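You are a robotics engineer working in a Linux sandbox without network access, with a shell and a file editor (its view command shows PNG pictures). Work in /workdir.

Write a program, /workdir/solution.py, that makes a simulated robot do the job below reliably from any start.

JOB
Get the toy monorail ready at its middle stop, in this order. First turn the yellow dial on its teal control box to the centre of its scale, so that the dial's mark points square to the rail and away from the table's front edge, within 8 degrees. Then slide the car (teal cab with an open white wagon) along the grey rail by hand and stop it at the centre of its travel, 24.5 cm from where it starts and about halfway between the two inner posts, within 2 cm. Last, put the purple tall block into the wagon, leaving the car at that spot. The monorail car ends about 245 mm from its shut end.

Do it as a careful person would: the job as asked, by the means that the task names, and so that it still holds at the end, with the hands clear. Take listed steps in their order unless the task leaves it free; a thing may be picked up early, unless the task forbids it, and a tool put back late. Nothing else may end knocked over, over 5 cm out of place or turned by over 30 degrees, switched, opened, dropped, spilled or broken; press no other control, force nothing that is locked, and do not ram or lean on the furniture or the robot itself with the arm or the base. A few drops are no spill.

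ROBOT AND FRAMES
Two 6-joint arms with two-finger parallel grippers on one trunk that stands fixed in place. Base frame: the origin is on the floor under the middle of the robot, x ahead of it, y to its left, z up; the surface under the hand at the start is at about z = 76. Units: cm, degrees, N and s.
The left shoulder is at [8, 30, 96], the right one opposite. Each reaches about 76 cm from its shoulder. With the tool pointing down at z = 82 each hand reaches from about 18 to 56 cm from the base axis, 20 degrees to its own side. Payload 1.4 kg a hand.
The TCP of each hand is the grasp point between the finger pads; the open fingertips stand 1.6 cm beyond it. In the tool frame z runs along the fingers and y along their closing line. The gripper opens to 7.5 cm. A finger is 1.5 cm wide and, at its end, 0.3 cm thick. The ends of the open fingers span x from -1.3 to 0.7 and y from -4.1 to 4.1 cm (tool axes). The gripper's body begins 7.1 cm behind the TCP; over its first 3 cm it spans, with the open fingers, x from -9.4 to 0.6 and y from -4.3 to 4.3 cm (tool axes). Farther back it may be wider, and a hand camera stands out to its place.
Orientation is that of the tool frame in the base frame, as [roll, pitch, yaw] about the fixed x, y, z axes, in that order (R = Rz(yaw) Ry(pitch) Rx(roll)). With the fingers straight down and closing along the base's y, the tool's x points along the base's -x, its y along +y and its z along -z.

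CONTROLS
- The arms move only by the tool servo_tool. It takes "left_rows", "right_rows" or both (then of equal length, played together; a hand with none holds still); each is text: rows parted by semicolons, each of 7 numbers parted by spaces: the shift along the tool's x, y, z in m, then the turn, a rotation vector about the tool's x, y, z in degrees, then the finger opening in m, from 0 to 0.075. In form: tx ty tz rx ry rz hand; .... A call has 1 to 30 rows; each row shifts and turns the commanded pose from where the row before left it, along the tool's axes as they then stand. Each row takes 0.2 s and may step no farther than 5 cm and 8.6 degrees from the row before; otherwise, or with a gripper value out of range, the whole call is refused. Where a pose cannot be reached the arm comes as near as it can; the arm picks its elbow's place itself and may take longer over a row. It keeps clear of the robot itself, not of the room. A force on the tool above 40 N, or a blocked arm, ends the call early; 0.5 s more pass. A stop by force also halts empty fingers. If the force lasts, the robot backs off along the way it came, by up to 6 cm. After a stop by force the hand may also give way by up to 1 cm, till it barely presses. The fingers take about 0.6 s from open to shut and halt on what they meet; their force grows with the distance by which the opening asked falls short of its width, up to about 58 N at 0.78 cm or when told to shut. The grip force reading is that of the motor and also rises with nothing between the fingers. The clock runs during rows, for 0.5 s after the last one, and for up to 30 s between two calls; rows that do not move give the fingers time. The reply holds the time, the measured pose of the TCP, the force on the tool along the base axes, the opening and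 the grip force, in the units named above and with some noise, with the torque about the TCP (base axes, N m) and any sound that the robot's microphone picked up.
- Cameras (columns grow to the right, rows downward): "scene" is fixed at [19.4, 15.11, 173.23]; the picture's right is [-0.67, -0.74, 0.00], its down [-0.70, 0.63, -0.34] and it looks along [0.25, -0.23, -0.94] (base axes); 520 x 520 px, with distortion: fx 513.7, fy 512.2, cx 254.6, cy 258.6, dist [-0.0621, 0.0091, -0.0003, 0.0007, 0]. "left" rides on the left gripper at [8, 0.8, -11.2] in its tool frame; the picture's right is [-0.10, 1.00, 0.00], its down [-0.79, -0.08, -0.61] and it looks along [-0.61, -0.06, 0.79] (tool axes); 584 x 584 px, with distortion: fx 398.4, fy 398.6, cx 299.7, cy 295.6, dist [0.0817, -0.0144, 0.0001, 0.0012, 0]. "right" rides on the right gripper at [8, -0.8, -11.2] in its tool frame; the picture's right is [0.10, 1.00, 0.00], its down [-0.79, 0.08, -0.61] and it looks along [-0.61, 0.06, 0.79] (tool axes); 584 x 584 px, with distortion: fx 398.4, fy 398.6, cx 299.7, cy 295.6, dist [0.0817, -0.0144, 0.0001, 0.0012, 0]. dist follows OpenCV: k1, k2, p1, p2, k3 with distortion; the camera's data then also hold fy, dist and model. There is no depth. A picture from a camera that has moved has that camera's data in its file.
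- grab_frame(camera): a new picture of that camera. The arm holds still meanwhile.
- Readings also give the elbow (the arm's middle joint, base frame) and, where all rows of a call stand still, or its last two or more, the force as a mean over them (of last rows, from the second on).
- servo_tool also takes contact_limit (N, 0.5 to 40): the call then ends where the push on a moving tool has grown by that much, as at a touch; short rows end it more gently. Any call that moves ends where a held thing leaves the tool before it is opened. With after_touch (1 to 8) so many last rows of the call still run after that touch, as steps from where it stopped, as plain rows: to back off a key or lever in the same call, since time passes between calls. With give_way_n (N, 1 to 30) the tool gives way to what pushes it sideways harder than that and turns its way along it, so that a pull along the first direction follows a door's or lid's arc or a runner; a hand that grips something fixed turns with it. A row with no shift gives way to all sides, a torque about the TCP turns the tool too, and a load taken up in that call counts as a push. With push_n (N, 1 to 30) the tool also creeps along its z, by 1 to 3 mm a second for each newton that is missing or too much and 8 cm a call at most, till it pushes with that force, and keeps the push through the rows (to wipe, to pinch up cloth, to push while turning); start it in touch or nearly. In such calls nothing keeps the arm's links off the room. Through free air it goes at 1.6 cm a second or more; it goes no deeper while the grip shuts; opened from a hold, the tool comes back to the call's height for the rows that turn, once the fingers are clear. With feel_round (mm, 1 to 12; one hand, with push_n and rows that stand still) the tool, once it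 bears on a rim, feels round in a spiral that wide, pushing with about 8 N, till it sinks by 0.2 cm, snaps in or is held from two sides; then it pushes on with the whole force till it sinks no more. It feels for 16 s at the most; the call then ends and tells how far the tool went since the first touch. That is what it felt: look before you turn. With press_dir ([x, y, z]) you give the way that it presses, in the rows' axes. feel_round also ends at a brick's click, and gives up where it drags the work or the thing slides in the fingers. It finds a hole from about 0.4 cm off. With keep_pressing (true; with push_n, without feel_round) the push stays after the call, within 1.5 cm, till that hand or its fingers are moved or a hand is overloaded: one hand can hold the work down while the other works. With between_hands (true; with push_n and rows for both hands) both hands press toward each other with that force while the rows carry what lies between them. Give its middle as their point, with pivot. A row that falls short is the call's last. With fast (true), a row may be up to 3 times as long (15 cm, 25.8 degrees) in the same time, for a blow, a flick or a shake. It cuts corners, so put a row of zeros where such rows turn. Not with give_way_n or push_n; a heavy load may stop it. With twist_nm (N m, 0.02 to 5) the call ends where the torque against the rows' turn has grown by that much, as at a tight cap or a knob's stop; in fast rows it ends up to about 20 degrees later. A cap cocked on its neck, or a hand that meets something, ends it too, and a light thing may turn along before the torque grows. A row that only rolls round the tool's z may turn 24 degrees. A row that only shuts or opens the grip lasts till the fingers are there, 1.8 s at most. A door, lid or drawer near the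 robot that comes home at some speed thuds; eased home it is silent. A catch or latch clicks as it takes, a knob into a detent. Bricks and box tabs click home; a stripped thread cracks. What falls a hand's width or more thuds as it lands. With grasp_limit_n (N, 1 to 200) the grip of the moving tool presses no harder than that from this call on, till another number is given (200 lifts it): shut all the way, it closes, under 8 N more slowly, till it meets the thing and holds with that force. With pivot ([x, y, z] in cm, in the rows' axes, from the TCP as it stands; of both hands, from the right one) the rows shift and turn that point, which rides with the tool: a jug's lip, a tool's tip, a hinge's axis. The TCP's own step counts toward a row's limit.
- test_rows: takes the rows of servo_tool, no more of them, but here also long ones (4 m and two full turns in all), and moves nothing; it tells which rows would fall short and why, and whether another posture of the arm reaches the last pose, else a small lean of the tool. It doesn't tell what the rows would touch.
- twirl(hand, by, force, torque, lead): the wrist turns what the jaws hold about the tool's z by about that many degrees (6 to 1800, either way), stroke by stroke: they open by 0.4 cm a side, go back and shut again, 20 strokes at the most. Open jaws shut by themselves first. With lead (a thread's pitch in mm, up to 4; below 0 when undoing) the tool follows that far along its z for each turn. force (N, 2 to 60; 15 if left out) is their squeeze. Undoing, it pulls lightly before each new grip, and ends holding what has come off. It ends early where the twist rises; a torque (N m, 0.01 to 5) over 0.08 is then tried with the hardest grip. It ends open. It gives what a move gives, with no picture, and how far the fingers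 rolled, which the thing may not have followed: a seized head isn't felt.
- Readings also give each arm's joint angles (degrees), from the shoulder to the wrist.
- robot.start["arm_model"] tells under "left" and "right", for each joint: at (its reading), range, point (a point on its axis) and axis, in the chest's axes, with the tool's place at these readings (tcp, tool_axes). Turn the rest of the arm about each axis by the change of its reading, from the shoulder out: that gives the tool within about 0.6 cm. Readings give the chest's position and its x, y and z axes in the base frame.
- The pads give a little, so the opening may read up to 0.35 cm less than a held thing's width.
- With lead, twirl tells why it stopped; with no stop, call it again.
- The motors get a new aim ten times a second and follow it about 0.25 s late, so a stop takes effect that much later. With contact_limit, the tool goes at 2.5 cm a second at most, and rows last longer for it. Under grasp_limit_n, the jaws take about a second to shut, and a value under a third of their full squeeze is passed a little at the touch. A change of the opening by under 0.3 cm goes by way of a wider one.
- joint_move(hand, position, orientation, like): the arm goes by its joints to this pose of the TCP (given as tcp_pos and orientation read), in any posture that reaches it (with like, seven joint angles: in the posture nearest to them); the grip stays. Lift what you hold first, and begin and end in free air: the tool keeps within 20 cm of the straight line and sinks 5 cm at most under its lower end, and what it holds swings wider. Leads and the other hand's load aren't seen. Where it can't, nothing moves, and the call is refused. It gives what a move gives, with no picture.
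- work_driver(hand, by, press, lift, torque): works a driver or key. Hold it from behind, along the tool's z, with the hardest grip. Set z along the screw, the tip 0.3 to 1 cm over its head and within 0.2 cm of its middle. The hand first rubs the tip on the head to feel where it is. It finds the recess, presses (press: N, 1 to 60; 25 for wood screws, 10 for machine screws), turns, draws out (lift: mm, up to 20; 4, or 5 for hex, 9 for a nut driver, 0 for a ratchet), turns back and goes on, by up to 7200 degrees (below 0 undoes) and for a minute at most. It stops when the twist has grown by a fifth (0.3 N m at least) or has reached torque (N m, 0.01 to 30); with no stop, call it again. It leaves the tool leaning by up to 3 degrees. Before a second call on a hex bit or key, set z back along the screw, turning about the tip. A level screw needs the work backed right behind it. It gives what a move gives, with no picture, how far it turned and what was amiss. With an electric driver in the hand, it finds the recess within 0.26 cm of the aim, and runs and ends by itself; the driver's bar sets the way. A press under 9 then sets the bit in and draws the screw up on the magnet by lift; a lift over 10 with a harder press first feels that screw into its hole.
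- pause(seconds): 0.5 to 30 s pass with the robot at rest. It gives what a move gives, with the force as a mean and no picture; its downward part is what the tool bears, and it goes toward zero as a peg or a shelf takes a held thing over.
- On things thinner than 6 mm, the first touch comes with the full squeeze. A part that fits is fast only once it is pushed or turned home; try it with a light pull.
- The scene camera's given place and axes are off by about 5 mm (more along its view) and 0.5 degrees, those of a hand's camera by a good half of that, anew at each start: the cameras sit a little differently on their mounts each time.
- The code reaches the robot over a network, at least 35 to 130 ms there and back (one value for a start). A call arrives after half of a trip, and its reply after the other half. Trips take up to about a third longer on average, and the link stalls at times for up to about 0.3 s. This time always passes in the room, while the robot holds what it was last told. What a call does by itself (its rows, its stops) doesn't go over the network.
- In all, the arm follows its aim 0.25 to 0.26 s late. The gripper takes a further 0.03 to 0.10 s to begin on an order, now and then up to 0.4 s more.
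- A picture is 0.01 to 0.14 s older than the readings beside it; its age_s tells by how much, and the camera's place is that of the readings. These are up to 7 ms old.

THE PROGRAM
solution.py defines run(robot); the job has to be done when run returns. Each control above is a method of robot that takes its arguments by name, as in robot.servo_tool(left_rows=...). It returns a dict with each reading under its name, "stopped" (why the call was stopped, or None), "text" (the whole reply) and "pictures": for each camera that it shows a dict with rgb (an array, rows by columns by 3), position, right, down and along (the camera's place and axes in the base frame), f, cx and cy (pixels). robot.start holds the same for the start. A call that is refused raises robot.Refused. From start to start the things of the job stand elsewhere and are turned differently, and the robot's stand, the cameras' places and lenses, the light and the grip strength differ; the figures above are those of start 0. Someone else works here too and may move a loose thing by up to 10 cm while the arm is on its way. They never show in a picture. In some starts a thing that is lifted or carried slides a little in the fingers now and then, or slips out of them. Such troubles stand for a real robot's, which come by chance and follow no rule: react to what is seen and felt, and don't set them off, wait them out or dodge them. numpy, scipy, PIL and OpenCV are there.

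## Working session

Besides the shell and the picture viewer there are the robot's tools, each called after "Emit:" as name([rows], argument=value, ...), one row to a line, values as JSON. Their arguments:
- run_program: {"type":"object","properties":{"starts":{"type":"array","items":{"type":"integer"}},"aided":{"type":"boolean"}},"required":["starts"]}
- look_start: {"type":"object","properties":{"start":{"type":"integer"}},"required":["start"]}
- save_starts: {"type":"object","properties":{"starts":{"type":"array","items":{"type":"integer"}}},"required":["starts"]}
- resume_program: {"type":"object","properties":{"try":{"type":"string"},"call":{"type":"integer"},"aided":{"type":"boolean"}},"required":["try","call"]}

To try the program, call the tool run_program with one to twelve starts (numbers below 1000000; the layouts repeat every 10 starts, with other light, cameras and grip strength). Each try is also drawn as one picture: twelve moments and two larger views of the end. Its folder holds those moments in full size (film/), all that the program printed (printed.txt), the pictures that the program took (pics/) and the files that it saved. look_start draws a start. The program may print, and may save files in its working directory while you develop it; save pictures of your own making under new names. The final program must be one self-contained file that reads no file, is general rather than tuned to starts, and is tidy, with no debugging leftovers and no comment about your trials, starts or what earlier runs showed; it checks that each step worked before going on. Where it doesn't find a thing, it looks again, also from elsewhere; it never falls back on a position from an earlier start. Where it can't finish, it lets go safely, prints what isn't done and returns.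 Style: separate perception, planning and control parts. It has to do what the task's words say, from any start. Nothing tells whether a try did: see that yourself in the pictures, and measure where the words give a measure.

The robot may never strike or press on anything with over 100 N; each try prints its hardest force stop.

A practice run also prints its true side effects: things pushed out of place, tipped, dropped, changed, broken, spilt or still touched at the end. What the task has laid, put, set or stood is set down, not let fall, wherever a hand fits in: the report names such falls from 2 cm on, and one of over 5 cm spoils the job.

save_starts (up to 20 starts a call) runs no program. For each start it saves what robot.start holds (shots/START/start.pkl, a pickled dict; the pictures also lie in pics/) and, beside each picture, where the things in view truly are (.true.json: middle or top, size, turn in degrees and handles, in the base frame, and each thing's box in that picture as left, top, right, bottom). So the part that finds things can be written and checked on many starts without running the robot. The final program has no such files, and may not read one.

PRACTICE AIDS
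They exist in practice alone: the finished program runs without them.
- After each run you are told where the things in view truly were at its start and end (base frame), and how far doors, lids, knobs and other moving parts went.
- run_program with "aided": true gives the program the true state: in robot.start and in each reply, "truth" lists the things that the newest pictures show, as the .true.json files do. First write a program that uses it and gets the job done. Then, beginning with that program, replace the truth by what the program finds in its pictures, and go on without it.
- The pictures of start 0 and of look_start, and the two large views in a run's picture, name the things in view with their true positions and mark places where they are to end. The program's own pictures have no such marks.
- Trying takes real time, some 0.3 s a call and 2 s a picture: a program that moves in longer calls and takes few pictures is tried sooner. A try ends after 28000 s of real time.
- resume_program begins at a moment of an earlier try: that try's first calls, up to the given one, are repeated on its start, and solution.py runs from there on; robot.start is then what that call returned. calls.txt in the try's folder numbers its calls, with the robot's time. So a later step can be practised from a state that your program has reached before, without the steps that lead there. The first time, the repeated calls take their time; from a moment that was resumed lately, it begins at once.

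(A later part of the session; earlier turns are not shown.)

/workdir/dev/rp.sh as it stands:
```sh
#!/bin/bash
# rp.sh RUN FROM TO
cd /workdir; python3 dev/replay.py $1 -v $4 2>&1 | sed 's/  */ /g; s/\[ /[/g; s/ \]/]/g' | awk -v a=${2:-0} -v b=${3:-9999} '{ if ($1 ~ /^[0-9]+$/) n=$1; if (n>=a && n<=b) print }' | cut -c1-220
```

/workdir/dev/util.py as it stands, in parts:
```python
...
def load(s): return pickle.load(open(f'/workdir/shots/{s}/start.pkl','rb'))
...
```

Emit:
run_program(starts=[9,10,11,12,13,14,15,16,17,18])

```text
start 9: the program ran to its end; ended at 170 s after 120 calls; force stops 0; side effects: none; picture: runs/010_start9/film.png
truly, at the start (base frame, cm): monorail speed dial middle [40.3, -19.1, 81.4], turned to -40.0 degrees (shut -60.0, open 60.0); monorail car middle [51.1, -8.3, 83.1], slid to 0.0 (shut 0.0, open 49.0); 30 mm tall block middle [54.9, 18.0, 77.5], turned 56.0 degrees; monorail wagon top [49.1, -10.3, 83.4], turned -135.0 degrees; 40 mm tall block middle [53.7, -24.0, 77.5], turned -155.0 degrees; 30 mm tall block middle [24.0, -39.6, 77.5], turned -121.0 degrees; 27 mm gear middle [18.4, -25.5, 76.4], turned 135.0 degrees; 40 mm tall block middle [35.8, -7.1, 77.5], turned 108.0 degrees; 30 mm tall block middle [21.2, -45.3, 77.5], turned -129.0 degrees; monorail cord middle [61.1, -41.4, 77.7]; model lift crank middle [66.0, -30.1, 82.2], turned to -0.0 degrees (shut 0.0, open 360.0); 28 mm wheel middle [51.2, 6.5, 76.7], turned -122.0 degrees; 50 mm tall block middle [40.4, -2.5, 77.5], turned 152.0 degrees; 40 mm axle middle [46.5, 3.7, 76.3], turned -16.0 degrees; colour sorter fork middle [43.7, -62.1, 84.5], slid to 0.0 (shut -8.0, open 8.0); 44 mm wheel middle [71.7, 28.6, 76.7], turned 61.0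 degrees
truly, at the end (base frame, cm): monorail speed dial middle [40.3, -19.1, 81.4], turned to -1.2 degrees (shut -60.0, open 60.0); monorail car middle [68.2, 8.8, 83.1], slid to 24.08 (shut 0.0, open 49.0); 30 mm tall block middle [66.1, 6.5, 84.9], turned 44.0 degrees; monorail wagon top [66.1, 6.7, 83.4], turned -135.0 degrees; 30 mm tall block middle [15.6, -48.1, 77.5], turned -137.0 degrees; 30 mm tall block middle [12.7, -53.7, 77.5], turned -145.0 degrees; 30 mm tall block middle [21.2, -45.3, 77.5], turned -129.0 degrees; 30 mm tall block middle [24.0, -39.6, 77.5], turned -121.0 degrees; colour sorter sort button middle [30.2, -56.4, 79.6], slid to -0.0 (shut 0.0, open 0.3); colour sorter switch middle [37.4, -47.9, 80.4], turned to -0.0 degrees (shut 0.0, open 50.0); 27 mm gear middle [18.4, -25.5, 76.4], turned 135.0 degrees; colour sorter fork middle [43.7, -62.1, 84.5], slid to 0.0 (shut -8.0, open 8.0); gearbox rig output gear middle [12.1, -90.6, 85.0], turned to 0.0 degrees (shut 0.0, open 360.0)
truly, parts that move: monorail speed dial turns from -60 (shut) to 60 (open) degrees: -40 at the start, -40.2 to -1.2 on the way, -1.2 at the end; monorail car slides from 0 (shut) to 490 (open) mm: 0 at the start, 0 to 240.8 on the way, 240.8 at the end; model lift crank turns from 0 (shut) to 360 (open) degrees: -0 at the start, -0 to -0 on the way, -0 at the end; colour sorter fork slides from -80 (shut) to 80 (open) mm: 0 at the start, 0 to 0 on the way, 0 at the end; test table second drawer slides from 0 (shut) to 330 (open) mm: 0 at the start, 0 to 0 on the way, 0 at the end; model lift cage slides from 0 (shut) to 280 (open) mm: -0 at the start, -0 to -0 on the way, -0 at the end; colour sorter sort button slides from 0 (shut) to 3 (open) mm: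 -0 at the start, -0 to -0 on the way, -0 at the end; colour sorter switch turns from 0 (shut) to 50 (open) degrees: -0 at the start, -0 to -0 on the way, -0 at the end
The dial stands 0.5 degrees from the centre of its scale.
The car stands 23.8 cm from its shut end.
The block is in the wagon, and the car 23.8 cm from its shut end.
The job is done.
cpu 7

start 10: the program ran to its end; ended at 145 s after 107 calls; force stops 0; side effects: none; picture: runs/010_start10/film.png
truly, at the start (base frame, cm): monorail speed dial middle [40.3, -19.1, 81.4], turned to -40.0 degrees (shut -60.0, open 60.0); monorail car middle [51.1, -8.3, 83.1], slid to 0.0 (shut 0.0, open 49.0); 30 mm tall block middle [55.9, 16.8, 77.5], turned 118.0 degrees; monorail wagon top [49.1, -10.3, 83.4], turned -135.0 degrees; 40 mm tall block middle [52.9, -24.9, 77.5], turned -155.0 degrees; colour sorter switch middle [37.4, -47.9, 80.4], turned to -0.0 degrees (shut 0.0, open 50.0); 30 mm tall block middle [23.2, -40.4, 77.5], turned -121.0 degrees; 27 mm gear middle [18.4, -25.5, 76.4], turned 135.0 degrees; 40 mm tall block middle [34.9, -7.9, 77.5], turned 108.0 degrees; monorail cord middle [61.1, -41.4, 77.7]; model lift crank middle [66.0, -30.1, 82.2], turned to -0.0 degrees (shut 0.0, open 360.0); 30 mm tall block middle [20.4, -46.1, 77.5], turned -129.0 degrees; 28 mm wheel middle [50.3, 5.7, 76.7], turned -122.0 degrees; 50 mm tall block middle [39.6, -3.4, 77.5], turned 152.0 degrees; 40 mm axle middle [45.6, 2.9, 76.3], turned -16.0 degrees; colour sorter fork middle [43.7, -62.1, 84.5], slid to 0.0 (shut -8.0, open 8.0)
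truly, at the end (base frame, cm): monorail speed dial middle [40.3, -19.1, 81.4], turned to -0.1 degrees (shut -60.0, open 60.0); monorail car middle [68.2, 8.8, 83.1], slid to 24.08 (shut 0.0, open 49.0); 30 mm tall block middle [66.1, 6.7, 84.9], turned 44.0 degrees; monorail wagon top [66.1, 6.7, 83.4], turned -135.0 degrees; 30 mm tall block middle [14.7, -48.9, 77.5], turned -137.0 degrees; 30 mm tall block middle [20.4, -46.1, 77.5], turned -129.0 degrees; 30 mm tall block middle [11.9, -54.6, 77.5], turned -145.0 degrees; 30 mm tall block middle [23.2, -40.4, 77.5], turned -121.0 degrees; colour sorter sort button middle [30.2, -56.4, 79.6], slid to -0.0 (shut 0.0, open 0.3); colour sorter switch middle [37.4, -47.9, 80.4], turned to -0.0 degrees (shut 0.0, open 50.0); 27 mm gear middle [18.4, -25.5, 76.4], turned 135.0 degrees; colour sorter fork middle [43.7, -62.1, 84.5], slid to 0.0 (shut -8.0, open 8.0)
truly, parts that move: monorail speed dial turns from -60 (shut) to 60 (open) degrees: -40 at the start, -40.1 to -0.1 on the way, -0.1 at the end; monorail car slides from 0 (shut) to 490 (open) mm: 0 at the start, 0 to 240.8 on the way, 240.8 at the end; colour sorter switch turns from 0 (shut) to 50 (open) degrees: -0 at the start, -0 to -0 on the way, -0 at the end; model lift crank turns from 0 (shut) to 360 (open) degrees: -0 at the start, -0 to -0 on the way, -0 at the end; colour sorter fork slides from -80 (shut) to 80 (open) mm: 0 at the start, 0 to 0 on the way, 0 at the end; test table second drawer slides from 0 (shut) to 330 (open) mm: 0 at the start, 0 to 0 on the way, 0 at the end; colour sorter sort button slides from 0 (shut) to 3 (open) mm: -0 at the start, -0 to -0 on the way, -0 at the end; air tipper vent button slides from 0 (shut) to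 3 (open) mm: -0 at the start, -0 to -0 on the way, -0 at the end
The dial stands 0.2 degrees from the centre of its scale.
The car stands 23.7 cm from its shut end.
The block is in the wagon, and the car 23.7 cm from its shut end.
The job is done.
cpu 7

start 11: the program ran to its end; ended at 171 s after 124 calls; force stops 0; side effects: none; picture: runs/010_start11/film.png
truly, at the start (base frame, cm): monorail speed dial middle [40.3, -26.2, 81.4], turned to -40.0 degrees (shut -60.0, open 60.0); monorail car middle [51.1, -15.3, 83.1], slid to 0.0 (shut 0.0, open 49.0); 30 mm tall block middle [59.4, 5.9, 77.5], turned 173.0 degrees; monorail wagon top [49.1, -17.4, 83.4], turned -135.0 degrees; 40 mm tall block middle [54.5, -26.2, 77.5], turned -155.0 degrees; 30 mm tall block middle [24.8, -41.8, 77.5], turned -121.0 degrees; 40 mm tall block middle [36.5, -9.3, 77.5], turned 108.0 degrees; 27 mm gear middle [18.4, -32.5, 76.4], turned 135.0 degrees; 30 mm tall block middle [22.0, -47.4, 77.5], turned -129.0 degrees; 50 mm tall block middle [41.2, -4.8, 77.5], turned 152.0 degrees; model lift crank middle [66.0, -37.2, 82.2], turned to -0.0 degrees (shut 0.0, open 360.0); monorail cord middle [61.1, -48.5, 77.7]; 28 mm wheel middle [52.0, 4.3, 76.7], turned -122.0 degrees; test table second drawer middle [55.7, -14.7, 66.0], slid to 0.0 (shut 0.0, open 33.0); 40 mm axle middle [47.2, 1.6, 76.3], turned -16.0 degrees; 30 mm tall block middle [16.3, -50.3, 77.5], turned -137.0 degrees
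truly, at the end (base frame, cm): monorail speed dial middle [40.3, -26.2, 81.4], turned to -0.4 degrees (shut -60.0, open 60.0); monorail car middle [68.2, 1.7, 83.1], slid to 24.07 (shut 0.0, open 49.0); 30 mm tall block middle [66.0, -0.5, 84.9], turned 135.0 degrees; monorail wagon top [66.1, -0.4, 83.4], turned -135.0 degrees; 30 mm tall block middle [16.3, -50.3, 77.5], turned -137.0 degrees; 30 mm tall block middle [13.5, -55.9, 77.5], turned -145.0 degrees; 30 mm tall block middle [22.0, -47.4, 77.5], turned -129.0 degrees; 30 mm tall block middle [24.8, -41.8, 77.5], turned -121.0 degrees; colour sorter sort button middle [30.2, -63.4, 79.6], slid to -0.0 (shut 0.0, open 0.3); 27 mm gear middle [18.4, -32.5, 76.4], turned 135.0 degrees; colour sorter switch middle [37.4, -55.0, 80.4], turned to -0.0 degrees (shut 0.0, open 50.0); colour sorter fork middle [43.7, -69.1, 84.5], slid to 0.0 (shut -8.0, open 8.0)
truly, parts that move: monorail speed dial turns from -60 (shut) to 60 (open) degrees: -40 at the start, -40.3 to -0.3 on the way, -0.4 at the end; monorail car slides from 0 (shut) to 490 (open) mm: 0 at the start, 0 to 240.7 on the way, 240.7 at the end; model lift crank turns from 0 (shut) to 360 (open) degrees: -0 at the start, -0 to -0 on the way, -0 at the end; test table second drawer slides from 0 (shut) to 330 (open) mm: 0 at the start, 0 to 0 on the way, 0 at the end; colour sorter fork slides from -80 (shut) to 80 (open) mm: 0 at the start, 0 to 0 on the way, 0 at the end; colour sorter sort button slides from 0 (shut) to 3 (open) mm: -0 at the start, -0 to -0 on the way, -0 at the end; colour sorter switch turns from 0 (shut) to 50 (open) degrees: -0 at the start, -0 to -0 on the way, -0 at the end; air tipper vent button slides from 0 (shut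) to 3 (open) mm: -0 at the start, -0 to -0 on the way, -0 at the end
The dial stands 0.2 degrees from the centre of its scale.
The car stands 23.9 cm from its shut end.
The block is in the wagon, and the car 24.0 cm from its shut end.
The job is done.
cpu 9

start 12: the program ran to its end; ended at 178 s after 128 calls; force stops 0; side effects: none; picture: runs/010_start12/film.png
truly, at the start (base frame, cm): monorail speed dial middle [47.4, -19.1, 81.4], turned to -40.0 degrees (shut -60.0, open 60.0); monorail car middle [58.2, -8.3, 83.1], slid to 0.0 (shut 0.0, open 49.0); 30 mm tall block middle [67.0, 22.6, 77.5], turned 89.0 degrees; monorail wagon top [56.1, -10.3, 83.4], turned -135.0 degrees; 30 mm tall block middle [30.5, -40.2, 77.5], turned -121.0 degrees; 27 mm gear middle [25.5, -25.5, 76.4], turned 135.0 degrees; 30 mm tall block middle [27.6, -45.9, 77.5], turned -129.0 degrees; 40 mm tall block middle [60.2, -24.7, 77.5], turned -155.0 degrees; 40 mm tall block middle [42.2, -7.7, 77.5], turned 108.0 degrees; test table third drawer middle [28.9, -41.6, 66.0], slid to 0.0 (shut 0.0, open 33.0); 50 mm tall block middle [46.9, -3.2, 77.5], turned 152.0 degrees; monorail cord middle [68.1, -41.4, 77.7]; 28 mm wheel middle [57.6, 5.9, 76.7], turned -122.0 degrees; 40 mm axle middle [52.9, 3.1, 76.3], turned -16.0 degrees; model lift crank middle [73.1, -30.1, 82.2], turned to -0.0 degrees (shut 0.0, open 360.0); test table second drawer middle [62.8, -7.6, 66.0], slid to 0.0 (shut 0.0, open 33.0)
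truly, at the end (base frame, cm): monorail speed dial middle [47.4, -19.1, 81.4], turned to -0.9 degrees (shut -60.0, open 60.0); monorail car middle [75.5, 9.0, 83.1], slid to 24.48 (shut 0.0, open 49.0); 30 mm tall block middle [73.4, 6.9, 84.9], turned 51.0 degrees; monorail wagon top [73.5, 7.0, 83.4], turned -135.0 degrees; 30 mm tall block middle [22.0, -48.7, 77.5], turned -137.0 degrees; 30 mm tall block middle [19.2, -54.4, 77.5], turned -145.0 degrees; 30 mm tall block middle [27.6, -45.9, 77.5], turned -129.0 degrees; 30 mm tall block middle [30.5, -40.2, 77.5], turned -121.0 degrees; colour sorter sort button middle [37.3, -56.4, 79.6], slid to -0.0 (shut 0.0, open 0.3); 27 mm gear middle [25.5, -25.5, 76.4], turned 135.0 degrees; colour sorter switch middle [44.5, -47.9, 80.4], turned to -0.0 degrees (shut 0.0, open 50.0); test table third drawer middle [28.9, -41.6, 66.0], slid to 0.0 (shut 0.0, open 33.0)
truly, parts that move: monorail speed dial turns from -60 (shut) to 60 (open) degrees: -40 at the start, -40.2 to -0.9 on the way, -0.9 at the end; monorail car slides from 0 (shut) to 490 (open) mm: 0 at the start, 0 to 245.1 on the way, 244.8 at the end; test table third drawer slides from 0 (shut) to 330 (open) mm: 0 at the start, 0 to 0 on the way, 0 at the end; model lift crank turns from 0 (shut) to 360 (open) degrees: -0 at the start, -0 to -0 on the way, -0 at the end; test table second drawer slides from 0 (shut) to 330 (open) mm: 0 at the start, 0 to 0 on the way, 0 at the end; colour sorter switch turns from 0 (shut) to 50 (open) degrees: -0 at the start, -0 to -0 on the way, -0 at the end; colour sorter fork slides from -80 (shut) to 80 (open) mm: 0 at the start, 0 to 0 on the way, 0 at the end; air tipper vent button slides from 0 (shut) to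 3 (open) mm: -0 at the start, -0 to -0 on the way, -0 at the end
The dial stands 1.0 degrees from the centre of its scale.
The car stands 24.3 cm from its shut end.
The block is in the wagon, and the car 24.3 cm from its shut end.
The job is done.
cpu 9

start 13: the program ran to its end; ended at 143 s after 100 calls; force stops 0; side effects: none; picture: runs/010_start13/film.png
truly, at the start (base frame, cm): monorail speed dial middle [40.3, -19.1, 81.4], turned to -40.0 degrees (shut -60.0, open 60.0); monorail car middle [51.1, -8.3, 83.1], slid to 0.0 (shut 0.0, open 49.0); 30 mm tall block middle [57.1, 19.9, 77.5], turned -177.0 degrees; monorail wagon top [49.1, -10.3, 83.4], turned -135.0 degrees; 30 mm tall block middle [29.1, -39.0, 77.5], turned -121.0 degrees; 40 mm tall block middle [58.8, -23.4, 77.5], turned -155.0 degrees; 27 mm gear middle [18.4, -25.5, 76.4], turned 135.0 degrees; 40 mm tall block middle [40.7, -6.5, 77.5], turned 108.0 degrees; monorail cord middle [61.1, -41.4, 77.7]; model lift crank middle [66.0, -30.1, 82.2], turned to -0.0 degrees (shut 0.0, open 360.0); colour sorter sort button middle [30.2, -56.4, 79.6], slid to -0.0 (shut 0.0, open 0.3); 28 mm wheel middle [56.1, 7.2, 76.7], turned -122.0 degrees; 50 mm tall block middle [45.4, -2.0, 77.5], turned 152.0 degrees; 40 mm axle middle [51.5, 4.4, 76.3], turned -16.0 degrees; colour sorter fork middle [43.7, -62.1, 84.5], slid to 0.0 (shut -8.0, open 8.0); test table second drawer middle [55.7, -7.6, 66.0], slid to 0.0 (shut 0.0, open 33.0)
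truly, at the end (base frame, cm): monorail speed dial middle [40.3, -19.1, 81.4], turned to -0.1 degrees (shut -60.0, open 60.0); monorail car middle [68.1, 8.7, 83.1], slid to 24.02 (shut 0.0, open 49.0); 30 mm tall block middle [65.9, 6.7, 84.9], turned 135.0 degrees; monorail wagon top [66.1, 6.7, 83.4], turned -135.0 degrees; 30 mm tall block middle [20.6, -47.4, 77.5], turned -137.0 degrees; 30 mm tall block middle [17.7, -53.1, 77.5], turned -145.0 degrees; 30 mm tall block middle [26.2, -44.6, 77.5], turned -129.0 degrees; colour sorter sort button middle [30.2, -56.4, 79.6], slid to -0.0 (shut 0.0, open 0.3); 30 mm tall block middle [29.1, -39.0, 77.5], turned -121.0 degrees; colour sorter switch middle [37.4, -47.9, 80.4], turned to -0.0 degrees (shut 0.0, open 50.0); 27 mm gear middle [18.4, -25.5, 76.4], turned 135.0 degrees; colour sorter fork middle [43.7, -62.1, 84.5], slid to 0.0 (shut -8.0, open 8.0); gearbox rig output gear middle [12.1, -90.6, 85.0], turned to 0.0 degrees (shut 0.0, open 360.0)
truly, parts that move: monorail speed dial turns from -60 (shut) to 60 (open) degrees: -40 at the start, -40.1 to -0.1 on the way, -0.1 at the end; monorail car slides from 0 (shut) to 490 (open) mm: 0 at the start, 0 to 240.2 on the way, 240.2 at the end; model lift crank turns from 0 (shut) to 360 (open) degrees: -0 at the start, -0 to -0 on the way, -0 at the end; colour sorter sort button slides from 0 (shut) to 3 (open) mm: -0 at the start, -0 to -0 on the way, -0 at the end; colour sorter fork slides from -80 (shut) to 80 (open) mm: 0 at the start, 0 to 0 on the way, 0 at the end; test table second drawer slides from 0 (shut) to 330 (open) mm: 0 at the start, 0 to 0 on the way, 0 at the end; model lift cage slides from 0 (shut) to 280 (open) mm: -0 at the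 start, -0 to -0 on the way, -0 at the end; colour sorter switch turns from 0 (shut) to 50 (open) degrees: -0 at the start, -0 to -0 on the way, -0 at the end
The dial stands 0.5 degrees from the centre of its scale.
The car stands 23.9 cm from its shut end.
The block is in the wagon, and the car 24.0 cm from its shut end.
The job is done.
cpu 7

start 14: the program ran to its end; ended at 190 s after 133 calls; force stops 0; side effects: none; picture: runs/010_start14/film.png
truly, at the start (base frame, cm): monorail speed dial middle [43.8, -22.6, 81.4], turned to -40.0 degrees (shut -60.0, open 60.0); monorail car middle [54.7, -11.8, 83.1], slid to 0.0 (shut 0.0, open 49.0); 30 mm tall block middle [60.4, 14.3, 77.5], turned 12.0 degrees; monorail wagon top [52.6, -13.9, 83.4], turned -135.0 degrees; 40 mm tall block middle [57.1, -27.7, 77.5], turned -155.0 degrees; 30 mm tall block middle [27.4, -43.3, 77.5], turned -121.0 degrees; 27 mm gear middle [21.9, -29.0, 76.4], turned 135.0 degrees; 40 mm tall block middle [39.2, -10.7, 77.5], turned 108.0 degrees; 50 mm tall block middle [43.8, -6.2, 77.5], turned 152.0 degrees; model lift crank middle [69.6, -33.7, 82.2], turned to -0.0 degrees (shut 0.0, open 360.0); monorail cord middle [64.6, -44.9, 77.7]; 28 mm wheel middle [54.6, 2.8, 76.7], turned -122.0 degrees; 40 mm axle middle [49.9, 0.1, 76.3], turned -16.0 degrees; test table second drawer middle [59.3, -11.2, 66.0], slid to 0.0 (shut 0.0, open 33.0); 44 mm wheel middle [75.0, 24.8, 76.7], turned 61.0 degrees; model lift cage middle [82.0, -32.5, 80.3], slid to -0.0 (shut 0.0, open 28.0)
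truly, at the end (base frame, cm): monorail speed dial middle [43.8, -22.6, 81.4], turned to -1.1 degrees (shut -60.0, open 60.0); monorail car middle [71.7, 5.2, 83.1], slid to 24.05 (shut 0.0, open 49.0); 30 mm tall block middle [69.4, 3.5, 84.9], turned 49.0 degrees; monorail wagon top [69.6, 3.1, 83.4], turned -135.0 degrees; 30 mm tall block middle [19.0, -51.8, 77.5], turned -137.0 degrees; 30 mm tall block middle [24.6, -48.9, 77.5], turned -129.0 degrees; 30 mm tall block middle [16.1, -57.4, 77.5], turned -145.0 degrees; 47 mm gear middle [7.8, -43.1, 76.4], turned 135.0 degrees; 30 mm tall block middle [27.4, -43.3, 77.5], turned -121.0 degrees; colour sorter sort button middle [33.7, -59.9, 79.6], slid to -0.0 (shut 0.0, open 0.3); 27 mm gear middle [21.9, -29.0, 76.4], turned 135.0 degrees; colour sorter fork middle [47.2, -65.6, 84.5], slid to 0.0 (shut -8.0, open 8.0)
truly, parts that move: monorail speed dial turns from -60 (shut) to 60 (open) degrees: -40 at the start, -40.2 to -1.1 on the way, -1.1 at the end; monorail car slides from 0 (shut) to 490 (open) mm: 0 at the start, 0 to 240.5 on the way, 240.5 at the end; model lift crank turns from 0 (shut) to 360 (open) degrees: -0 at the start, -0 to -0 on the way, -0 at the end; test table second drawer slides from 0 (shut) to 330 (open) mm: 0 at the start, 0 to 0 on the way, 0 at the end; model lift cage slides from 0 (shut) to 280 (open) mm: -0 at the start, -0 to -0 on the way, -0 at the end; colour sorter switch turns from 0 (shut) to 50 (open) degrees: -0 at the start, -0 to -0 on the way, -0 at the end; colour sorter fork slides from -80 (shut) to 80 (open) mm: 0 at the start, 0 to 0 on the way, 0 at the end; air tipper vent button slides from 0 (shut) to 3 (open) mm: -0 at the start, -0 to -0 on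 the way, -0 at the end
The dial stands 0.4 degrees from the centre of its scale.
The car stands 23.8 cm from its shut end.
The block is in the wagon, and the car 23.8 cm from its shut end.
The job is done.
cpu 9

start 15: the program ran to its end; ended at 131 s after 101 calls; force stops 0; side effects: none; picture: runs/010_start15/film.png
truly, at the start (base frame, cm): monorail speed dial middle [47.0, 10.0, 81.4], turned to -40.0 degrees (shut -60.0, open 60.0); monorail car middle [47.0, 25.3, 83.1], slid to 0.0 (shut 0.0, open 49.0); 30 mm tall block middle [36.2, 49.7, 77.5], turned -106.0 degrees; monorail wagon top [47.0, 22.4, 83.4], turned -90.0 degrees; 47 mm gear middle [36.0, -30.0, 76.4], turned -180.0 degrees; 50 mm tall block middle [32.4, 25.7, 77.5], turned -163.0 degrees; 30 mm tall block middle [49.0, -30.0, 77.5], turned -100.0 degrees; 30 mm tall block middle [47.0, -24.0, 77.5], turned -92.0 degrees; 40 mm axle middle [32.2, 34.5, 76.3], turned 29.0 degrees; 28 mm wheel middle [33.6, 39.8, 76.7], turned -77.0 degrees; 30 mm building block middle [33.0, -20.0, 76.8], turned -180.0 degrees; 40 mm tall block middle [32.3, 19.2, 77.5], turned 153.0 degrees; 30 mm tall block middle [49.0, -18.0, 77.5], turned -84.0 degrees; 30 mm tall block middle [47.0, -12.0, 77.5], turned -76.0 degrees; 40 mm tall block middle [57.0, 20.0, 77.5], turned -110.0 degrees; 27 mm gear middle [36.0, -10.0, 76.4], turned -180.0 degrees
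truly, at the end (base frame, cm): monorail speed dial middle [47.0, 10.0, 81.4], turned to -0.4 degrees (shut -60.0, open 60.0); monorail car middle [47.0, 50.5, 83.1], slid to 25.2 (shut 0.0, open 49.0); 30 mm tall block middle [47.2, 47.5, 84.9], turned -92.0 degrees; monorail wagon top [47.0, 47.6, 83.4], turned -90.0 degrees; 28 mm wheel middle [33.6, 39.8, 76.7], turned -77.0 degrees; 40 mm axle middle [32.2, 34.5, 76.3], turned 29.0 degrees; 50 mm tall block middle [32.4, 25.7, 77.5], turned -163.0 degrees; 47 mm gear middle [36.0, -30.0, 76.4], turned -180.0 degrees; 44 mm wheel middle [32.5, 69.8, 76.7], turned 106.0 degrees; dynamo lamp crank middle [41.5, -63.7, 81.8], turned to 0.0 degrees (shut 0.0, open 360.0); 30 mm building block middle [33.0, -20.0, 76.8], turned -180.0 degrees; 40 mm tall block middle [32.3, 19.2, 77.5], turned 153.0 degrees; 30 mm tall block middle [49.0, -30.0, 77.5], turned -100.0 degrees; 30 mm tall block middle [47.0, -24.0, 77.5], turned -92.0 degrees; 30 mm tall block middle [56.0, 52.0, 77.5], turned -80.0 degrees
truly, parts that move: monorail speed dial turns from -60 (shut) to 60 (open) degrees: -40 at the start, -40 to -0.4 on the way, -0.4 at the end; monorail car slides from 0 (shut) to 490 (open) mm: 0 at the start, 0 to 252 on the way, 252 at the end; colour sorter sort button slides from 0 (shut) to 3 (open) mm: -0 at the start, -0 to -0 on the way, -0 at the end; colour sorter switch turns from 0 (shut) to 50 (open) degrees: -0 at the start, -0 to -0 on the way, -0 at the end; model lift cage slides from 0 (shut) to 280 (open) mm: -0 at the start, -0 to -0 on the way, -0 at the end; model lift crank turns from 0 (shut) to 360 (open) degrees: -0 at the start, -0 to -0 on the way, -0 at the end; air tipper vent button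 slides from 0 (shut) to 3 (open) mm: -0 at the start, -0 to -0 on the way, -0 at the end; air tipper pump slides from 0 (shut) to 40 (open) mm: -0 at the start, -0 to -0 on the way, -0 at the end
The dial stands 0.0 degrees from the centre of its scale.
The car stands 24.7 cm from its shut end.
The block is in the wagon, and the car 24.8 cm from its shut end.
The job is done.
cpu 5

start 16: the program ran to its end; ended at 136 s after 109 calls; force stops 0; side effects: none; picture: runs/010_start16/film.png
truly, at the start (base frame, cm): monorail speed dial middle [47.0, 10.0, 81.4], turned to -40.0 degrees (shut -60.0, open 60.0); monorail car middle [47.0, 25.3, 83.1], slid to 0.0 (shut 0.0, open 49.0); 30 mm tall block middle [36.9, 53.3, 77.5], turned 44.0 degrees; monorail wagon top [47.0, 22.4, 83.4], turned -90.0 degrees; 50 mm tall block middle [35.4, 27.7, 77.5], turned -163.0 degrees; 47 mm gear middle [36.0, -30.0, 76.4], turned -180.0 degrees; 40 mm axle middle [35.2, 36.4, 76.3], turned 29.0 degrees; 40 mm tall block middle [35.3, 21.2, 77.5], turned 153.0 degrees; 30 mm tall block middle [52.0, -28.1, 77.5], turned -100.0 degrees; 28 mm wheel middle [36.6, 41.7, 76.7], turned -77.0 degrees; 30 mm tall block middle [50.0, -22.1, 77.5], turned -92.0 degrees; 30 mm building block middle [36.0, -18.1, 76.8], turned -180.0 degrees; 30 mm tall block middle [52.0, -16.1, 77.5], turned -84.0 degrees; 27 mm gear middle [36.0, -10.0, 76.4], turned -180.0 degrees; 40 mm tall block middle [60.0, 21.9, 77.5], turned -110.0 degrees; 30 mm tall block middle [50.0, -10.1, 77.5], turned -76.0 degrees
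truly, at the end (base frame, cm): monorail speed dial middle [47.0, 10.0, 81.4], turned to -0.0 degrees (shut -60.0, open 60.0); monorail car middle [47.0, 49.2, 83.1], slid to 23.88 (shut 0.0, open 49.0); 30 mm tall block middle [47.1, 46.4, 84.9], turned -1.0 degrees; monorail wagon top [47.0, 46.3, 83.4], turned -90.0 degrees; 28 mm wheel middle [36.6, 41.7, 76.7], turned -77.0 degrees; 40 mm axle middle [35.2, 36.4, 76.3], turned 29.0 degrees; 47 mm gear middle [36.0, -30.0, 76.4], turned -180.0 degrees; 50 mm tall block middle [35.4, 27.7, 77.5], turned -163.0 degrees; dynamo lamp crank middle [41.5, -63.7, 81.8], turned to 0.0 degrees (shut 0.0, open 360.0); 44 mm wheel middle [35.5, 71.8, 76.7], turned 106.0 degrees; 40 mm tall block middle [35.3, 21.2, 77.5], turned 153.0 degrees; 30 mm building block middle [36.0, -18.1, 76.8], turned -180.0 degrees
truly, parts that move: monorail speed dial turns from -60 (shut) to 60 (open) degrees: -40 at the start, -40 to -0 on the way, -0 at the end; monorail car slides from 0 (shut) to 490 (open) mm: 0 at the start, 0 to 238.8 on the way, 238.8 at the end; colour sorter sort button slides from 0 (shut) to 3 (open) mm: -0 at the start, -0 to -0 on the way, -0 at the end; model lift crank turns from 0 (shut) to 360 (open) degrees: -0 at the start, -0 to -0 on the way, -0 at the end; colour sorter switch turns from 0 (shut) to 50 (open) degrees: -0 at the start, -0 to -0 on the way, -0 at the end; model lift cage slides from 0 (shut) to 280 (open) mm: -0 at the start, -0 to -0 on the way, -0 at the end; air tipper vent button slides from 0 (shut) to 3 (open) mm: -0 at the start, -0 to -0 on the way, -0 at the end; air tipper pump slides from 0 (shut) to 40 (open) mm: -0 at the start, -0 to -0 on the way, -0 at the end
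The dial stands 0.0 degrees from the centre of its scale.
The car stands 23.6 cm from its shut end.
The block is in the wagon, and the car 23.6 cm from its shut end.
The job is done.
cpu 6

start 17: the program ran to its end; ended at 186 s after 132 calls; force stops 0; side effects: none; picture: runs/010_start17/film.png
truly, at the start (base frame, cm): monorail speed dial middle [43.8, -15.6, 81.4], turned to -40.0 degrees (shut -60.0, open 60.0); monorail car middle [54.7, -4.7, 83.1], slid to 0.0 (shut 0.0, open 49.0); 30 mm tall block middle [58.1, 17.5, 77.5], turned -56.0 degrees; monorail wagon top [52.6, -6.8, 83.4], turned -135.0 degrees; 30 mm tall block middle [27.7, -35.9, 77.5], turned -121.0 degrees; 30 mm tall block middle [24.9, -41.6, 77.5], turned -129.0 degrees; 40 mm tall block middle [57.4, -20.4, 77.5], turned -155.0 degrees; 27 mm gear middle [21.9, -21.9, 76.4], turned 135.0 degrees; 30 mm tall block middle [19.2, -44.4, 77.5], turned -137.0 degrees; 28 mm wheel middle [54.9, 10.2, 76.7], turned -122.0 degrees; 40 mm axle middle [50.1, 7.4, 76.3], turned -16.0 degrees; test table third drawer middle [25.3, -38.0, 66.0], slid to 0.0 (shut 0.0, open 33.0); monorail cord middle [64.6, -37.9, 77.7]; 40 mm tall block middle [39.5, -3.4, 77.5], turned 108.0 degrees; colour sorter fork middle [47.2, -58.5, 84.5], slid to 0.0 (shut -8.0, open 8.0); model lift crank middle [69.6, -26.6, 82.2], turned to -0.0 degrees (shut 0.0, open 360.0)
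truly, at the end (base frame, cm): monorail speed dial middle [43.8, -15.6, 81.4], turned to -0.2 degrees (shut -60.0, open 60.0); monorail car middle [71.8, 12.4, 83.1], slid to 24.27 (shut 0.0, open 49.0); 30 mm tall block middle [69.6, 10.4, 84.9], turned -125.0 degrees; monorail wagon top [69.8, 10.4, 83.4], turned -135.0 degrees; 30 mm tall block middle [16.4, -50.1, 77.5], turned -145.0 degrees; 30 mm tall block middle [19.2, -44.4, 77.5], turned -137.0 degrees; 30 mm tall block middle [24.9, -41.6, 77.5], turned -129.0 degrees; 30 mm tall block middle [27.7, -35.9, 77.5], turned -121.0 degrees; colour sorter sort button middle [33.7, -52.8, 79.6], slid to -0.0 (shut 0.0, open 0.3); colour sorter switch middle [41.0, -44.4, 80.4], turned to -0.0 degrees (shut 0.0, open 50.0); gearbox rig motor switch middle [20.2, -74.6, 81.0], turned to -0.0 degrees (shut 0.0, open 50.0); test table third drawer middle [25.3, -38.0, 66.0], slid to 0.0 (shut 0.0, open 33.0); 27 mm gear middle [21.9, -21.9, 76.4], turned 135.0 degrees; colour sorter fork middle [47.2, -58.5, 84.5], slid to 0.0 (shut -8.0, open 8.0); gearbox rig input gear middle [20.9, -81.7, 85.0], turned to 0.0 degrees (shut 0.0, open 360.0)
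truly, parts that move: monorail speed dial turns from -60 (shut) to 60 (open) degrees: -40 at the start, -40.1 to -0.2 on the way, -0.2 at the end; monorail car slides from 0 (shut) to 490 (open) mm: 0 at the start, 0 to 242.8 on the way, 242.7 at the end; test table third drawer slides from 0 (shut) to 330 (open) mm: 0 at the start, 0 to 0 on the way, 0 at the end; colour sorter fork slides from -80 (shut) to 80 (open) mm: 0 at the start, 0 to 0 on the way, 0 at the end; model lift crank turns from 0 (shut) to 360 (open) degrees: -0 at the start, -0 to -0 on the way, -0 at the end; gearbox rig motor switch turns from 0 (shut) to 50 (open) degrees: -0 at the start, -0 to -0 on the way, -0 at the end; gearbox rig input gear turns from 0 (shut) to 360 (open) degrees: 0 at the start, 0 to 0 on the way, 0 at the end; colour sorter sort button slides from 0 (shut) to 3 (open) mm: -0 at the start, -0 to -0 on the way, -0 at the end
The dial stands 0.5 degrees from the centre of its scale.
The car stands 23.8 cm from its shut end.
The block is in the wagon, and the car 23.8 cm from its shut end.
The job is done.
cpu 8

start 18: the program ran to its end; ended at 174 s after 123 calls; force stops 0; side effects: none; picture: runs/010_start18/film.png
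truly, at the start (base frame, cm): monorail speed dial middle [40.3, -19.1, 81.4], turned to -40.0 degrees (shut -60.0, open 60.0); monorail car middle [51.1, -8.3, 83.1], slid to 0.0 (shut 0.0, open 49.0); 30 mm tall block middle [57.6, 15.2, 77.5], turned -88.0 degrees; monorail wagon top [49.1, -10.3, 83.4], turned -135.0 degrees; colour sorter switch middle [37.4, -47.9, 80.4], turned to -0.0 degrees (shut 0.0, open 50.0); 40 mm tall block middle [54.9, -22.9, 77.5], turned -155.0 degrees; 30 mm tall block middle [25.2, -38.5, 77.5], turned -121.0 degrees; 30 mm tall block middle [22.3, -44.1, 77.5], turned -129.0 degrees; 27 mm gear middle [18.4, -25.5, 76.4], turned 135.0 degrees; monorail cord middle [61.1, -41.4, 77.7]; 40 mm tall block middle [36.8, -6.0, 77.5], turned 108.0 degrees; model lift crank middle [66.0, -30.1, 82.2], turned to -0.0 degrees (shut 0.0, open 360.0); 28 mm wheel middle [52.3, 7.6, 76.7], turned -122.0 degrees; 40 mm axle middle [47.6, 4.9, 76.3], turned -16.0 degrees; 30 mm tall block middle [16.7, -47.0, 77.5], turned -137.0 degrees; 50 mm tall block middle [41.5, -1.5, 77.5], turned 152.0 degrees
truly, at the end (base frame, cm): monorail speed dial middle [40.3, -19.1, 81.4], turned to -0.7 degrees (shut -60.0, open 60.0); monorail car middle [68.3, 8.9, 83.1], slid to 24.22 (shut 0.0, open 49.0); 30 mm tall block middle [66.2, 7.3, 84.9], turned -131.0 degrees; monorail wagon top [66.2, 6.8, 83.4], turned -135.0 degrees; 30 mm tall block middle [16.7, -47.0, 77.5], turned -137.0 degrees; 30 mm tall block middle [22.3, -44.1, 77.5], turned -129.0 degrees; 30 mm tall block middle [13.9, -52.6, 77.5], turned -145.0 degrees; 30 mm tall block middle [25.2, -38.5, 77.5], turned -121.0 degrees; colour sorter sort button middle [30.2, -56.4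, 79.6], slid to -0.0 (shut 0.0, open 0.3); colour sorter switch middle [37.4, -47.9, 80.4], turned to -0.0 degrees (shut 0.0, open 50.0); 27 mm gear middle [18.4, -25.5, 76.4], turned 135.0 degrees; colour sorter fork middle [43.7, -62.1, 84.5], slid to 0.0 (shut -8.0, open 8.0)
truly, parts that move: monorail speed dial turns from -60 (shut) to 60 (open) degrees: -40 at the start, -40.1 to -0.7 on the way, -0.7 at the end; monorail car slides from 0 (shut) to 490 (open) mm: 0 at the start, 0 to 242.2 on the way, 242.2 at the end; colour sorter switch turns from 0 (shut) to 50 (open) degrees: -0 at the start, -0 to -0 on the way, -0 at the end; model lift crank turns from 0 (shut) to 360 (open) degrees: -0 at the start, -0 to -0 on the way, -0 at the end; colour sorter fork slides from -80 (shut) to 80 (open) mm: 0 at the start, 0 to 0 on the way, 0 at the end; test table second drawer slides from 0 (shut) to 330 (open) mm: 0 at the start, 0 to 0 on the way, 0 at the end; colour sorter sort button slides from 0 (shut) to 3 (open) mm: -0 at the start, -0 to -0 on the way, -0 at the end; air tipper vent button slides from 0 (shut) to 3 (open) mm: -0 at the start, -0 to -0 on the way, -0 at the end
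The dial stands 0.3 degrees from the centre of its scale.
The car stands 24.5 cm from its shut end.
The block is in the wagon, and the car 24.6 cm from its shut end.
The job is done.
cpu 7
```

```bash
cd /workdir; for s in 9 11 14 17 18; do echo == $s; dev/rp.sh runs/010_start$s 30 80 | grep -E "push_car>move|find_near teal" | awk '{ if ($2=="find_near") print "   fit",$4,$6,$7,$8,$NF; else print $1,$5,$6,$7,$8,$9,$10,$11,$12,$13}' | head -17 | tr '\n' ' ' | sed 's/ \([0-9]* p\[\)/\n\1/g'; echo; done
```

```text
== 9
   fit -0.06 [-1.97 -0.34 0.63] 0.89    fit -0.06 [-0.28 0. 0.18] 0.92
42 p[10.33 -0.18 11.05] e[-0.31 -0.14 1.19] F[0 14 -2]    fit 1.63 [0.17 0.14 0.15] 0.90
45 p[9.89 -0.01 12.17] e[0.54 0.28 -0.49] F[0 1 0]    fit -0.07 [0.16 0.08 0.02] 0.87    fit -0.07 [-0.33 -0.04 0.06] 0.91
61 p[10.11 -0.15 9.62] e[-0.52 -0.15 -0.29] F[-1 7 0]    fit 1.41 [1.61 -0.25 -0.21] 0.95
64 p[12.58 -0.19 9.64] e[-0.04 -0.15 0.27] F[-1 3 1]    fit 3.89 [3.93 -0.1 -0.12] 0.94
67 p[18.9 -0.09 9.54] e[0.08 -0.18 0.23] F[-1 4 1]    fit 10.19 [10.21 -0.16 -0.01] 0.96
70 p[25.07 0.03 9.43] e[0.04 -0.12 0.18] F[-2 3 1]    fit 16.34 [16.43 -0.18 -0.02] 0.95
73 p[31.19 -0.11 9.24] e[0.02 -0.33 0.07] F[-4 7 1]    fit 22.52 [22.63 -0.01 0.] 0.95 
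== 11
   fit -0.04 [0.3 0.04 -0.79] 0.86    fit -0.04 [-0.22 -0.22 0.02] 0.95
39 p[9.83 0.03 9.1] e[-0.83 -0.09 -0.53] F[0 -6 0]    fit 1.13 [1.39 -0.19 -0.12] 0.91
42 p[12.59 0.13 8.75] e[0.12 0.04 -0.37] F[-1 -3 0]    fit 4.08 [4.21 -0.06 0.04] 0.93
45 p[18.66 0.23 8.6] e[0.16 0.11 -0.42] F[-1 -5 -2]    fit 10.31 [10.33 -0.11 -0.] 0.96
48 p[24.54 0.28 9.08] e[-0.1 0.13 0.09] F[1 -7 0]    fit 16.23 [16.01 -0.03 0.02] 0.96
51 p[30.99 0.02 10.38] e[-0.02 -0.18 1.44] F[-2 8 0]    fit 22.48 [22.1 -0.08 -0.08] 0.95
54 p[33.64 0. 9.58] e[0.31 -0.2 0.58] F[-3 10 2]    fit 24.78 [22.39 0.22 0.07] 0.88
57 p[33.13 0.3 9.32] e[0.47 0.18 -1.79] F[2 -3 -2]    fit 22.32 [22.18 0. -0.04] 0.90    fit 22.32 [22.4 -0.21 -0.] 0.96 
== 14
   fit -0.04 [-0.61 -0.76 1.02] 0.86    fit -0.04 [-0.38 0.02 0.24] 0.95
41 p[10.32 -0.11 11.33] e[-0.34 -0.25 1.58] F[-1 12 -1]    fit 1.62 [0.35 0.02 0.05] 0.93
44 p[9.8 0. 12.19] e[0.47 0.29 -0.65] F[-1 7 -1]    fit -0.0 [0.22 0.19 -0.16] 0.85    fit -0.0 [-0.32 -0.16 0.04] 0.94
63 p[10.15 0. 9.49] e[-0.54 -0.12 -0.27] F[0 5 1]    fit 1.45 [1.55 -0.17 -0.06] 0.92
66 p[12.6 0.13 9.46] e[-0.03 0.02 0.21] F[-1 14 0]    fit 3.97 [4.01 -0.02 -0.13] 0.92
69 p[18.81 0.14 8.75] e[0.04 -0.14 -0.45] F[0 1 0]    fit 10.2 [10.49 -0.18 -0.02] 0.89
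72 p[24.5 0.21 9.43] e[-0.23 -0.05 0.32] F[-2 10 1]    fit 16.1 [15.97 0. -0.13] 0.89
75 p[31.31 -0.11 9.39] e[0.21 -0.46 0.39] F[-2 6 1]    fit 22.7 [22.79 0.01 -0.04] 0.88 
== 17
   fit -0.21 [-2.7 -1.32 0.99] 0.87    fit -0.21 [-0.65 0.05 0.55] 0.90
48 p[10.29 -0.17 9.67] e[-0.19 -0.17 -0.18] F[-1 8 0]    fit 1.59 [1.65 -0.1 -0.22] 0.93
51 p[12.54 -0.2 9.47] e[-0. -0.15 0.1] F[-1 8 0]    fit 3.78 [3.9 -0.05 -0.1] 0.93
54 p[18.72 -0.06 9.52] e[0.02 -0.16 0.31] F[0 -1 2]    fit 10.04 [10.14 -0.07 -0.11] 0.95
57 p[24.91 0.02 9.08] e[-0.03 -0.13 -0.02] F[-3 8 -1]    fit 16.22 [16.39 0.09 -0.01] 0.96
60 p[31.16 -0.08 9.18] e[0.09 -0.3 0.19] F[-5 9 0]    fit 22.59 [22.65 0.02 -0.02] 0.95
63 p[33.07 -0.07 9.34] e[-0.03 -0.19 0.22] F[0 -1 1]    fit 24.47 [24.52 -0.08 -0.02] 0.96
66 p[32.44 0.19 8.83] e[0.27 0.39 -2.03] F[5 -8 0]    fit 23.27 [24.28 0.68 0.05] 0.88    fit 23.27 [22.98 -0.45 0.01] 0.96 
== 18
   fit 0.12 [0.37 1.36 0.04] 0.85    fit 0.12 [-0.01 -0.29 -0.02] 0.90
40 p[10.66 -0.25 10.8] e[-0.16 -0.1 0.93] F[0 12 0]    fit 1.96 [0.41 -0.07 0.02] 0.94
43 p[10.01 -0.29 12.02] e[0.38 -0.06 -0.28] F[1 14 -1]    fit 0.12 [0.16 0.29 -0.05] 0.87    fit 0.12 [-0. -0.12 0.08] 0.91
60 p[10.41 -0.1 9.48] e[-0.41 0.04 -0.39] F[0 -2 1]    fit 1.71 [1.71 -0.11 -0.05] 0.94
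63 p[12.78 -0.06 9.3] e[-0.03 0.08 -0.1] F[0 6 0]    fit 4.1 [4.16 -0.07 -0.04] 0.94
66 p[18.89 -0.16 9.26] e[0.02 0.02 -0.23] F[-2 7 -1]    fit 10.27 [10.2 -0.1 -0.05] 0.94
69 p[25.09 -0.11 9.36] e[0.04 0.01 -0.11] F[-3 9 0]    fit 16.42 [16.42 -0.24 -0.12] 0.94
72 p[31.21 -0.06 9.39] e[0.05 -0.01 -0.03] F[1 -6 1]    fit 22.56 [22.58 -0.08 -0.03] 0.94 
```

```bash
cd /workdir; dev/rp.sh runs/010_start9 32 43 | cut -d' ' -f1,2,4- ; dev/rp.sh runs/010_start14 32 42| cut -d' ' -f1,2,4-;  dev/rp.sh runs/010_start11 45 55| cut -d' ' -f1,2,4-; python3 - <<'EOF'
import pickle
L=pickle.load(open('/workdir/runs/010_start9/log.pkl','rb'))
for i in (40,41,42): print(L[i][1], L[i][2]['left_joint angles'])
print(L[42][2]['text'][:900])
EOF
```

```text
 32 l slide_car>push_car>set_fingers p[11.93 2.55 15.05] e[0.02 -0.09 0.07] F[0 5 -1] w0.0 
 33 l slide_car>push_car>settle>move p[8.18 -0.38 12.66] e[0.06 -0.21 0.51] F[0 -4 0] w0.0 
 34 l slide_car>push_car>settle>move p[8.01 -0.27 12.16] e[0.08 -0.16 -0.19] F[0 -10 1] w0.0 
 35 l ide_car>push_car>look>come_to_rest p[8.02 -0.23 12.05] e[0. 0.04 -0.11] F[-1 -3 0] w0.0 
 36 teal -0.06 at [-0.28 0. 0.18] rot [-0.5 -0.7 0.8] match 0.92
 37 l ide_car>push_car>lower>settle>move p[7.89 0.15 9.6] e[-0.04 0.2 -0.97] F[0 -13 0] w0.0 
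 39 l ide_car>push_car>lower>settle>move p[7.94 0.02 10.02] e[-0.02 0.2 -0.5] F[0 -7 -2] w0.0 
 40 l ide_car>push_car>lower>settle>move p[7.89 -0.32 10.16] e[-0.06 -0.21 0.33] F[0 -6 -1] w0.0 
 41 l ide_car>push_car>lower>settle>move p[7.93 -0.18 10.03] e[-0. -0.08 0.17] F[0 0 0] w0.0 
 42 l slide_car>push_car>move p[10.33 -0.18 11.05] e[-0.31 -0.14 1.19] F[0 14 -2] w0.0 
 43 l ide_car>push_car>look>come_to_rest p[10.4 -0.21 11.15] e[0.07 -0.03 0.1] F[0 7 -1] w0.0 
 32 l slide_car>push_car>set_fingers p[9.78 5.53 15.33] e[0.03 -0.11 0.12] F[0 4 0] w0.0 
 33 l slide_car>push_car>settle>move p[8.15 -0.05 12.29] e[-0.15 -0.14 0.31] F[0 10 1] w0.0 
 35 teal -0.04 at [-0.38 0.02 0.24] rot [-0.8 -0.5 0.7] match 0.95
 36 l ide_car>push_car>lower>settle>move p[7.89 0.18 10.43] e[-0.06 0.12 -0.99] F[-1 -3 0] w0.0 
 38 l ide_car>push_car>lower>settle>move p[7.91 0.14 10.51] e[-0.05 0.13 -0.88] F[0 -6 0] w0.0 
 40 l ide_car>push_car>lower>settle>move p[7.98 0.04 9.98] e[0.01 -0.06 0.28] F[-2 -11 -1] w0.0 
 41 l slide_car>push_car>move p[10.32 -0.11 11.33] e[-0.34 -0.25 1.58] F[-1 12 -1] w0.0 
 45 l slide_car>push_car>move p[18.66 0.23 8.6] e[0.16 0.11 -0.42] F[-1 -5 -2] w0.0 
 47 teal 10.31 at [10.33 -0.11 -0.] rot [0.2 0.1 0.2] match 0.96
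 48 l slide_car>push_car>move p[24.54 0.28 9.08] e[-0.1 0.13 0.09] F[1 -7 0] w0.0 
 50 teal 16.23 at [16.01 -0.03 0.02] rot [0.1 0.1 -0.2] match 0.96
 51 l slide_car>push_car>move p[30.99 0.02 10.38] e[-0.02 -0.18 1.44] F[-2 8 0] w0.0 
 53 teal 22.48 at [22.1 -0.08 -0.08] rot [-0.1 0.1 -0.2] match 0.95
 54 l slide_car>push_car>move p[33.64 0. 9.58] e[0.31 -0.2 0.58] F[-3 10 2] w0.0 
{'left_rows': '0.00011 0.00010 0.00225 0.11662 -0.50669 0.02684 0.00100', 'contact_limit': 30} [48.7, 51.0, 0.0, 63.8, 24.0, 92.3, 2.2]
{'left_rows': '0.00362 0.00049 0.00107 0.01684 0.29332 0.03275 0.00100', 'contact_limit': 30} [48.6, 50.6, 0.0, 64.9, 23.2, 92.3, 2.2]
{'left_rows': '0.00070 0.00903 0.00018 0.02661 1.16426 0.03719 0.00100; 0.00071 0.00903 0.00019 0.02661 1.16426 0.03719 0.00100; 0.00071 0.00903 0.00020 0.02661 1.16426 0.03719 0.00100', 'contact_limit': 30} [46.0, 51.4, 0.0, 60.1, 29.1, 90.7, 0.3]
time: 61.2
left_tcp_pos: [47.43, -12.69, 87.71]
left_orientation: [179.5, 39.4, 134.3]
left_wrist_force: [-9.8, 9.3, -2.4]
left_moment: [-0.06, -0.16, 0.05]
left_width: 0.0
left_finger_force: 45.3
left_joint angles: [46.0, 51.4, 0.0, 60.1, 29.1, 90.7, 0.3]
left_elbow: [21.71, 13.45, 112.67]
right_tcp_pos: [14.98, -48.1, 95.15]
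right_orientation: [-179.3, -0.6, 119.5]
right_wrist_force: [1.8, -2.3, 0.8]
right_moment: [0.01, 0.06, -0.02]
right_width: 7.46
right_finger_force: 0.1
right_joint angles: [-62.6, -4.7, 0.0, 115.7, 69.6, 90.7, -2.1]
right_elbow: [6.14, -29.81, 122.09]
left joints allow a turn about the tool's z of: [120.0, -120.0]
chest position: [-0.01, -0.01, 96.02]
chest axes: [[1.0, 0.0, 0.0], [0.0, 1.0, 0.0], [0.0, 0.0, 1.0]]
```

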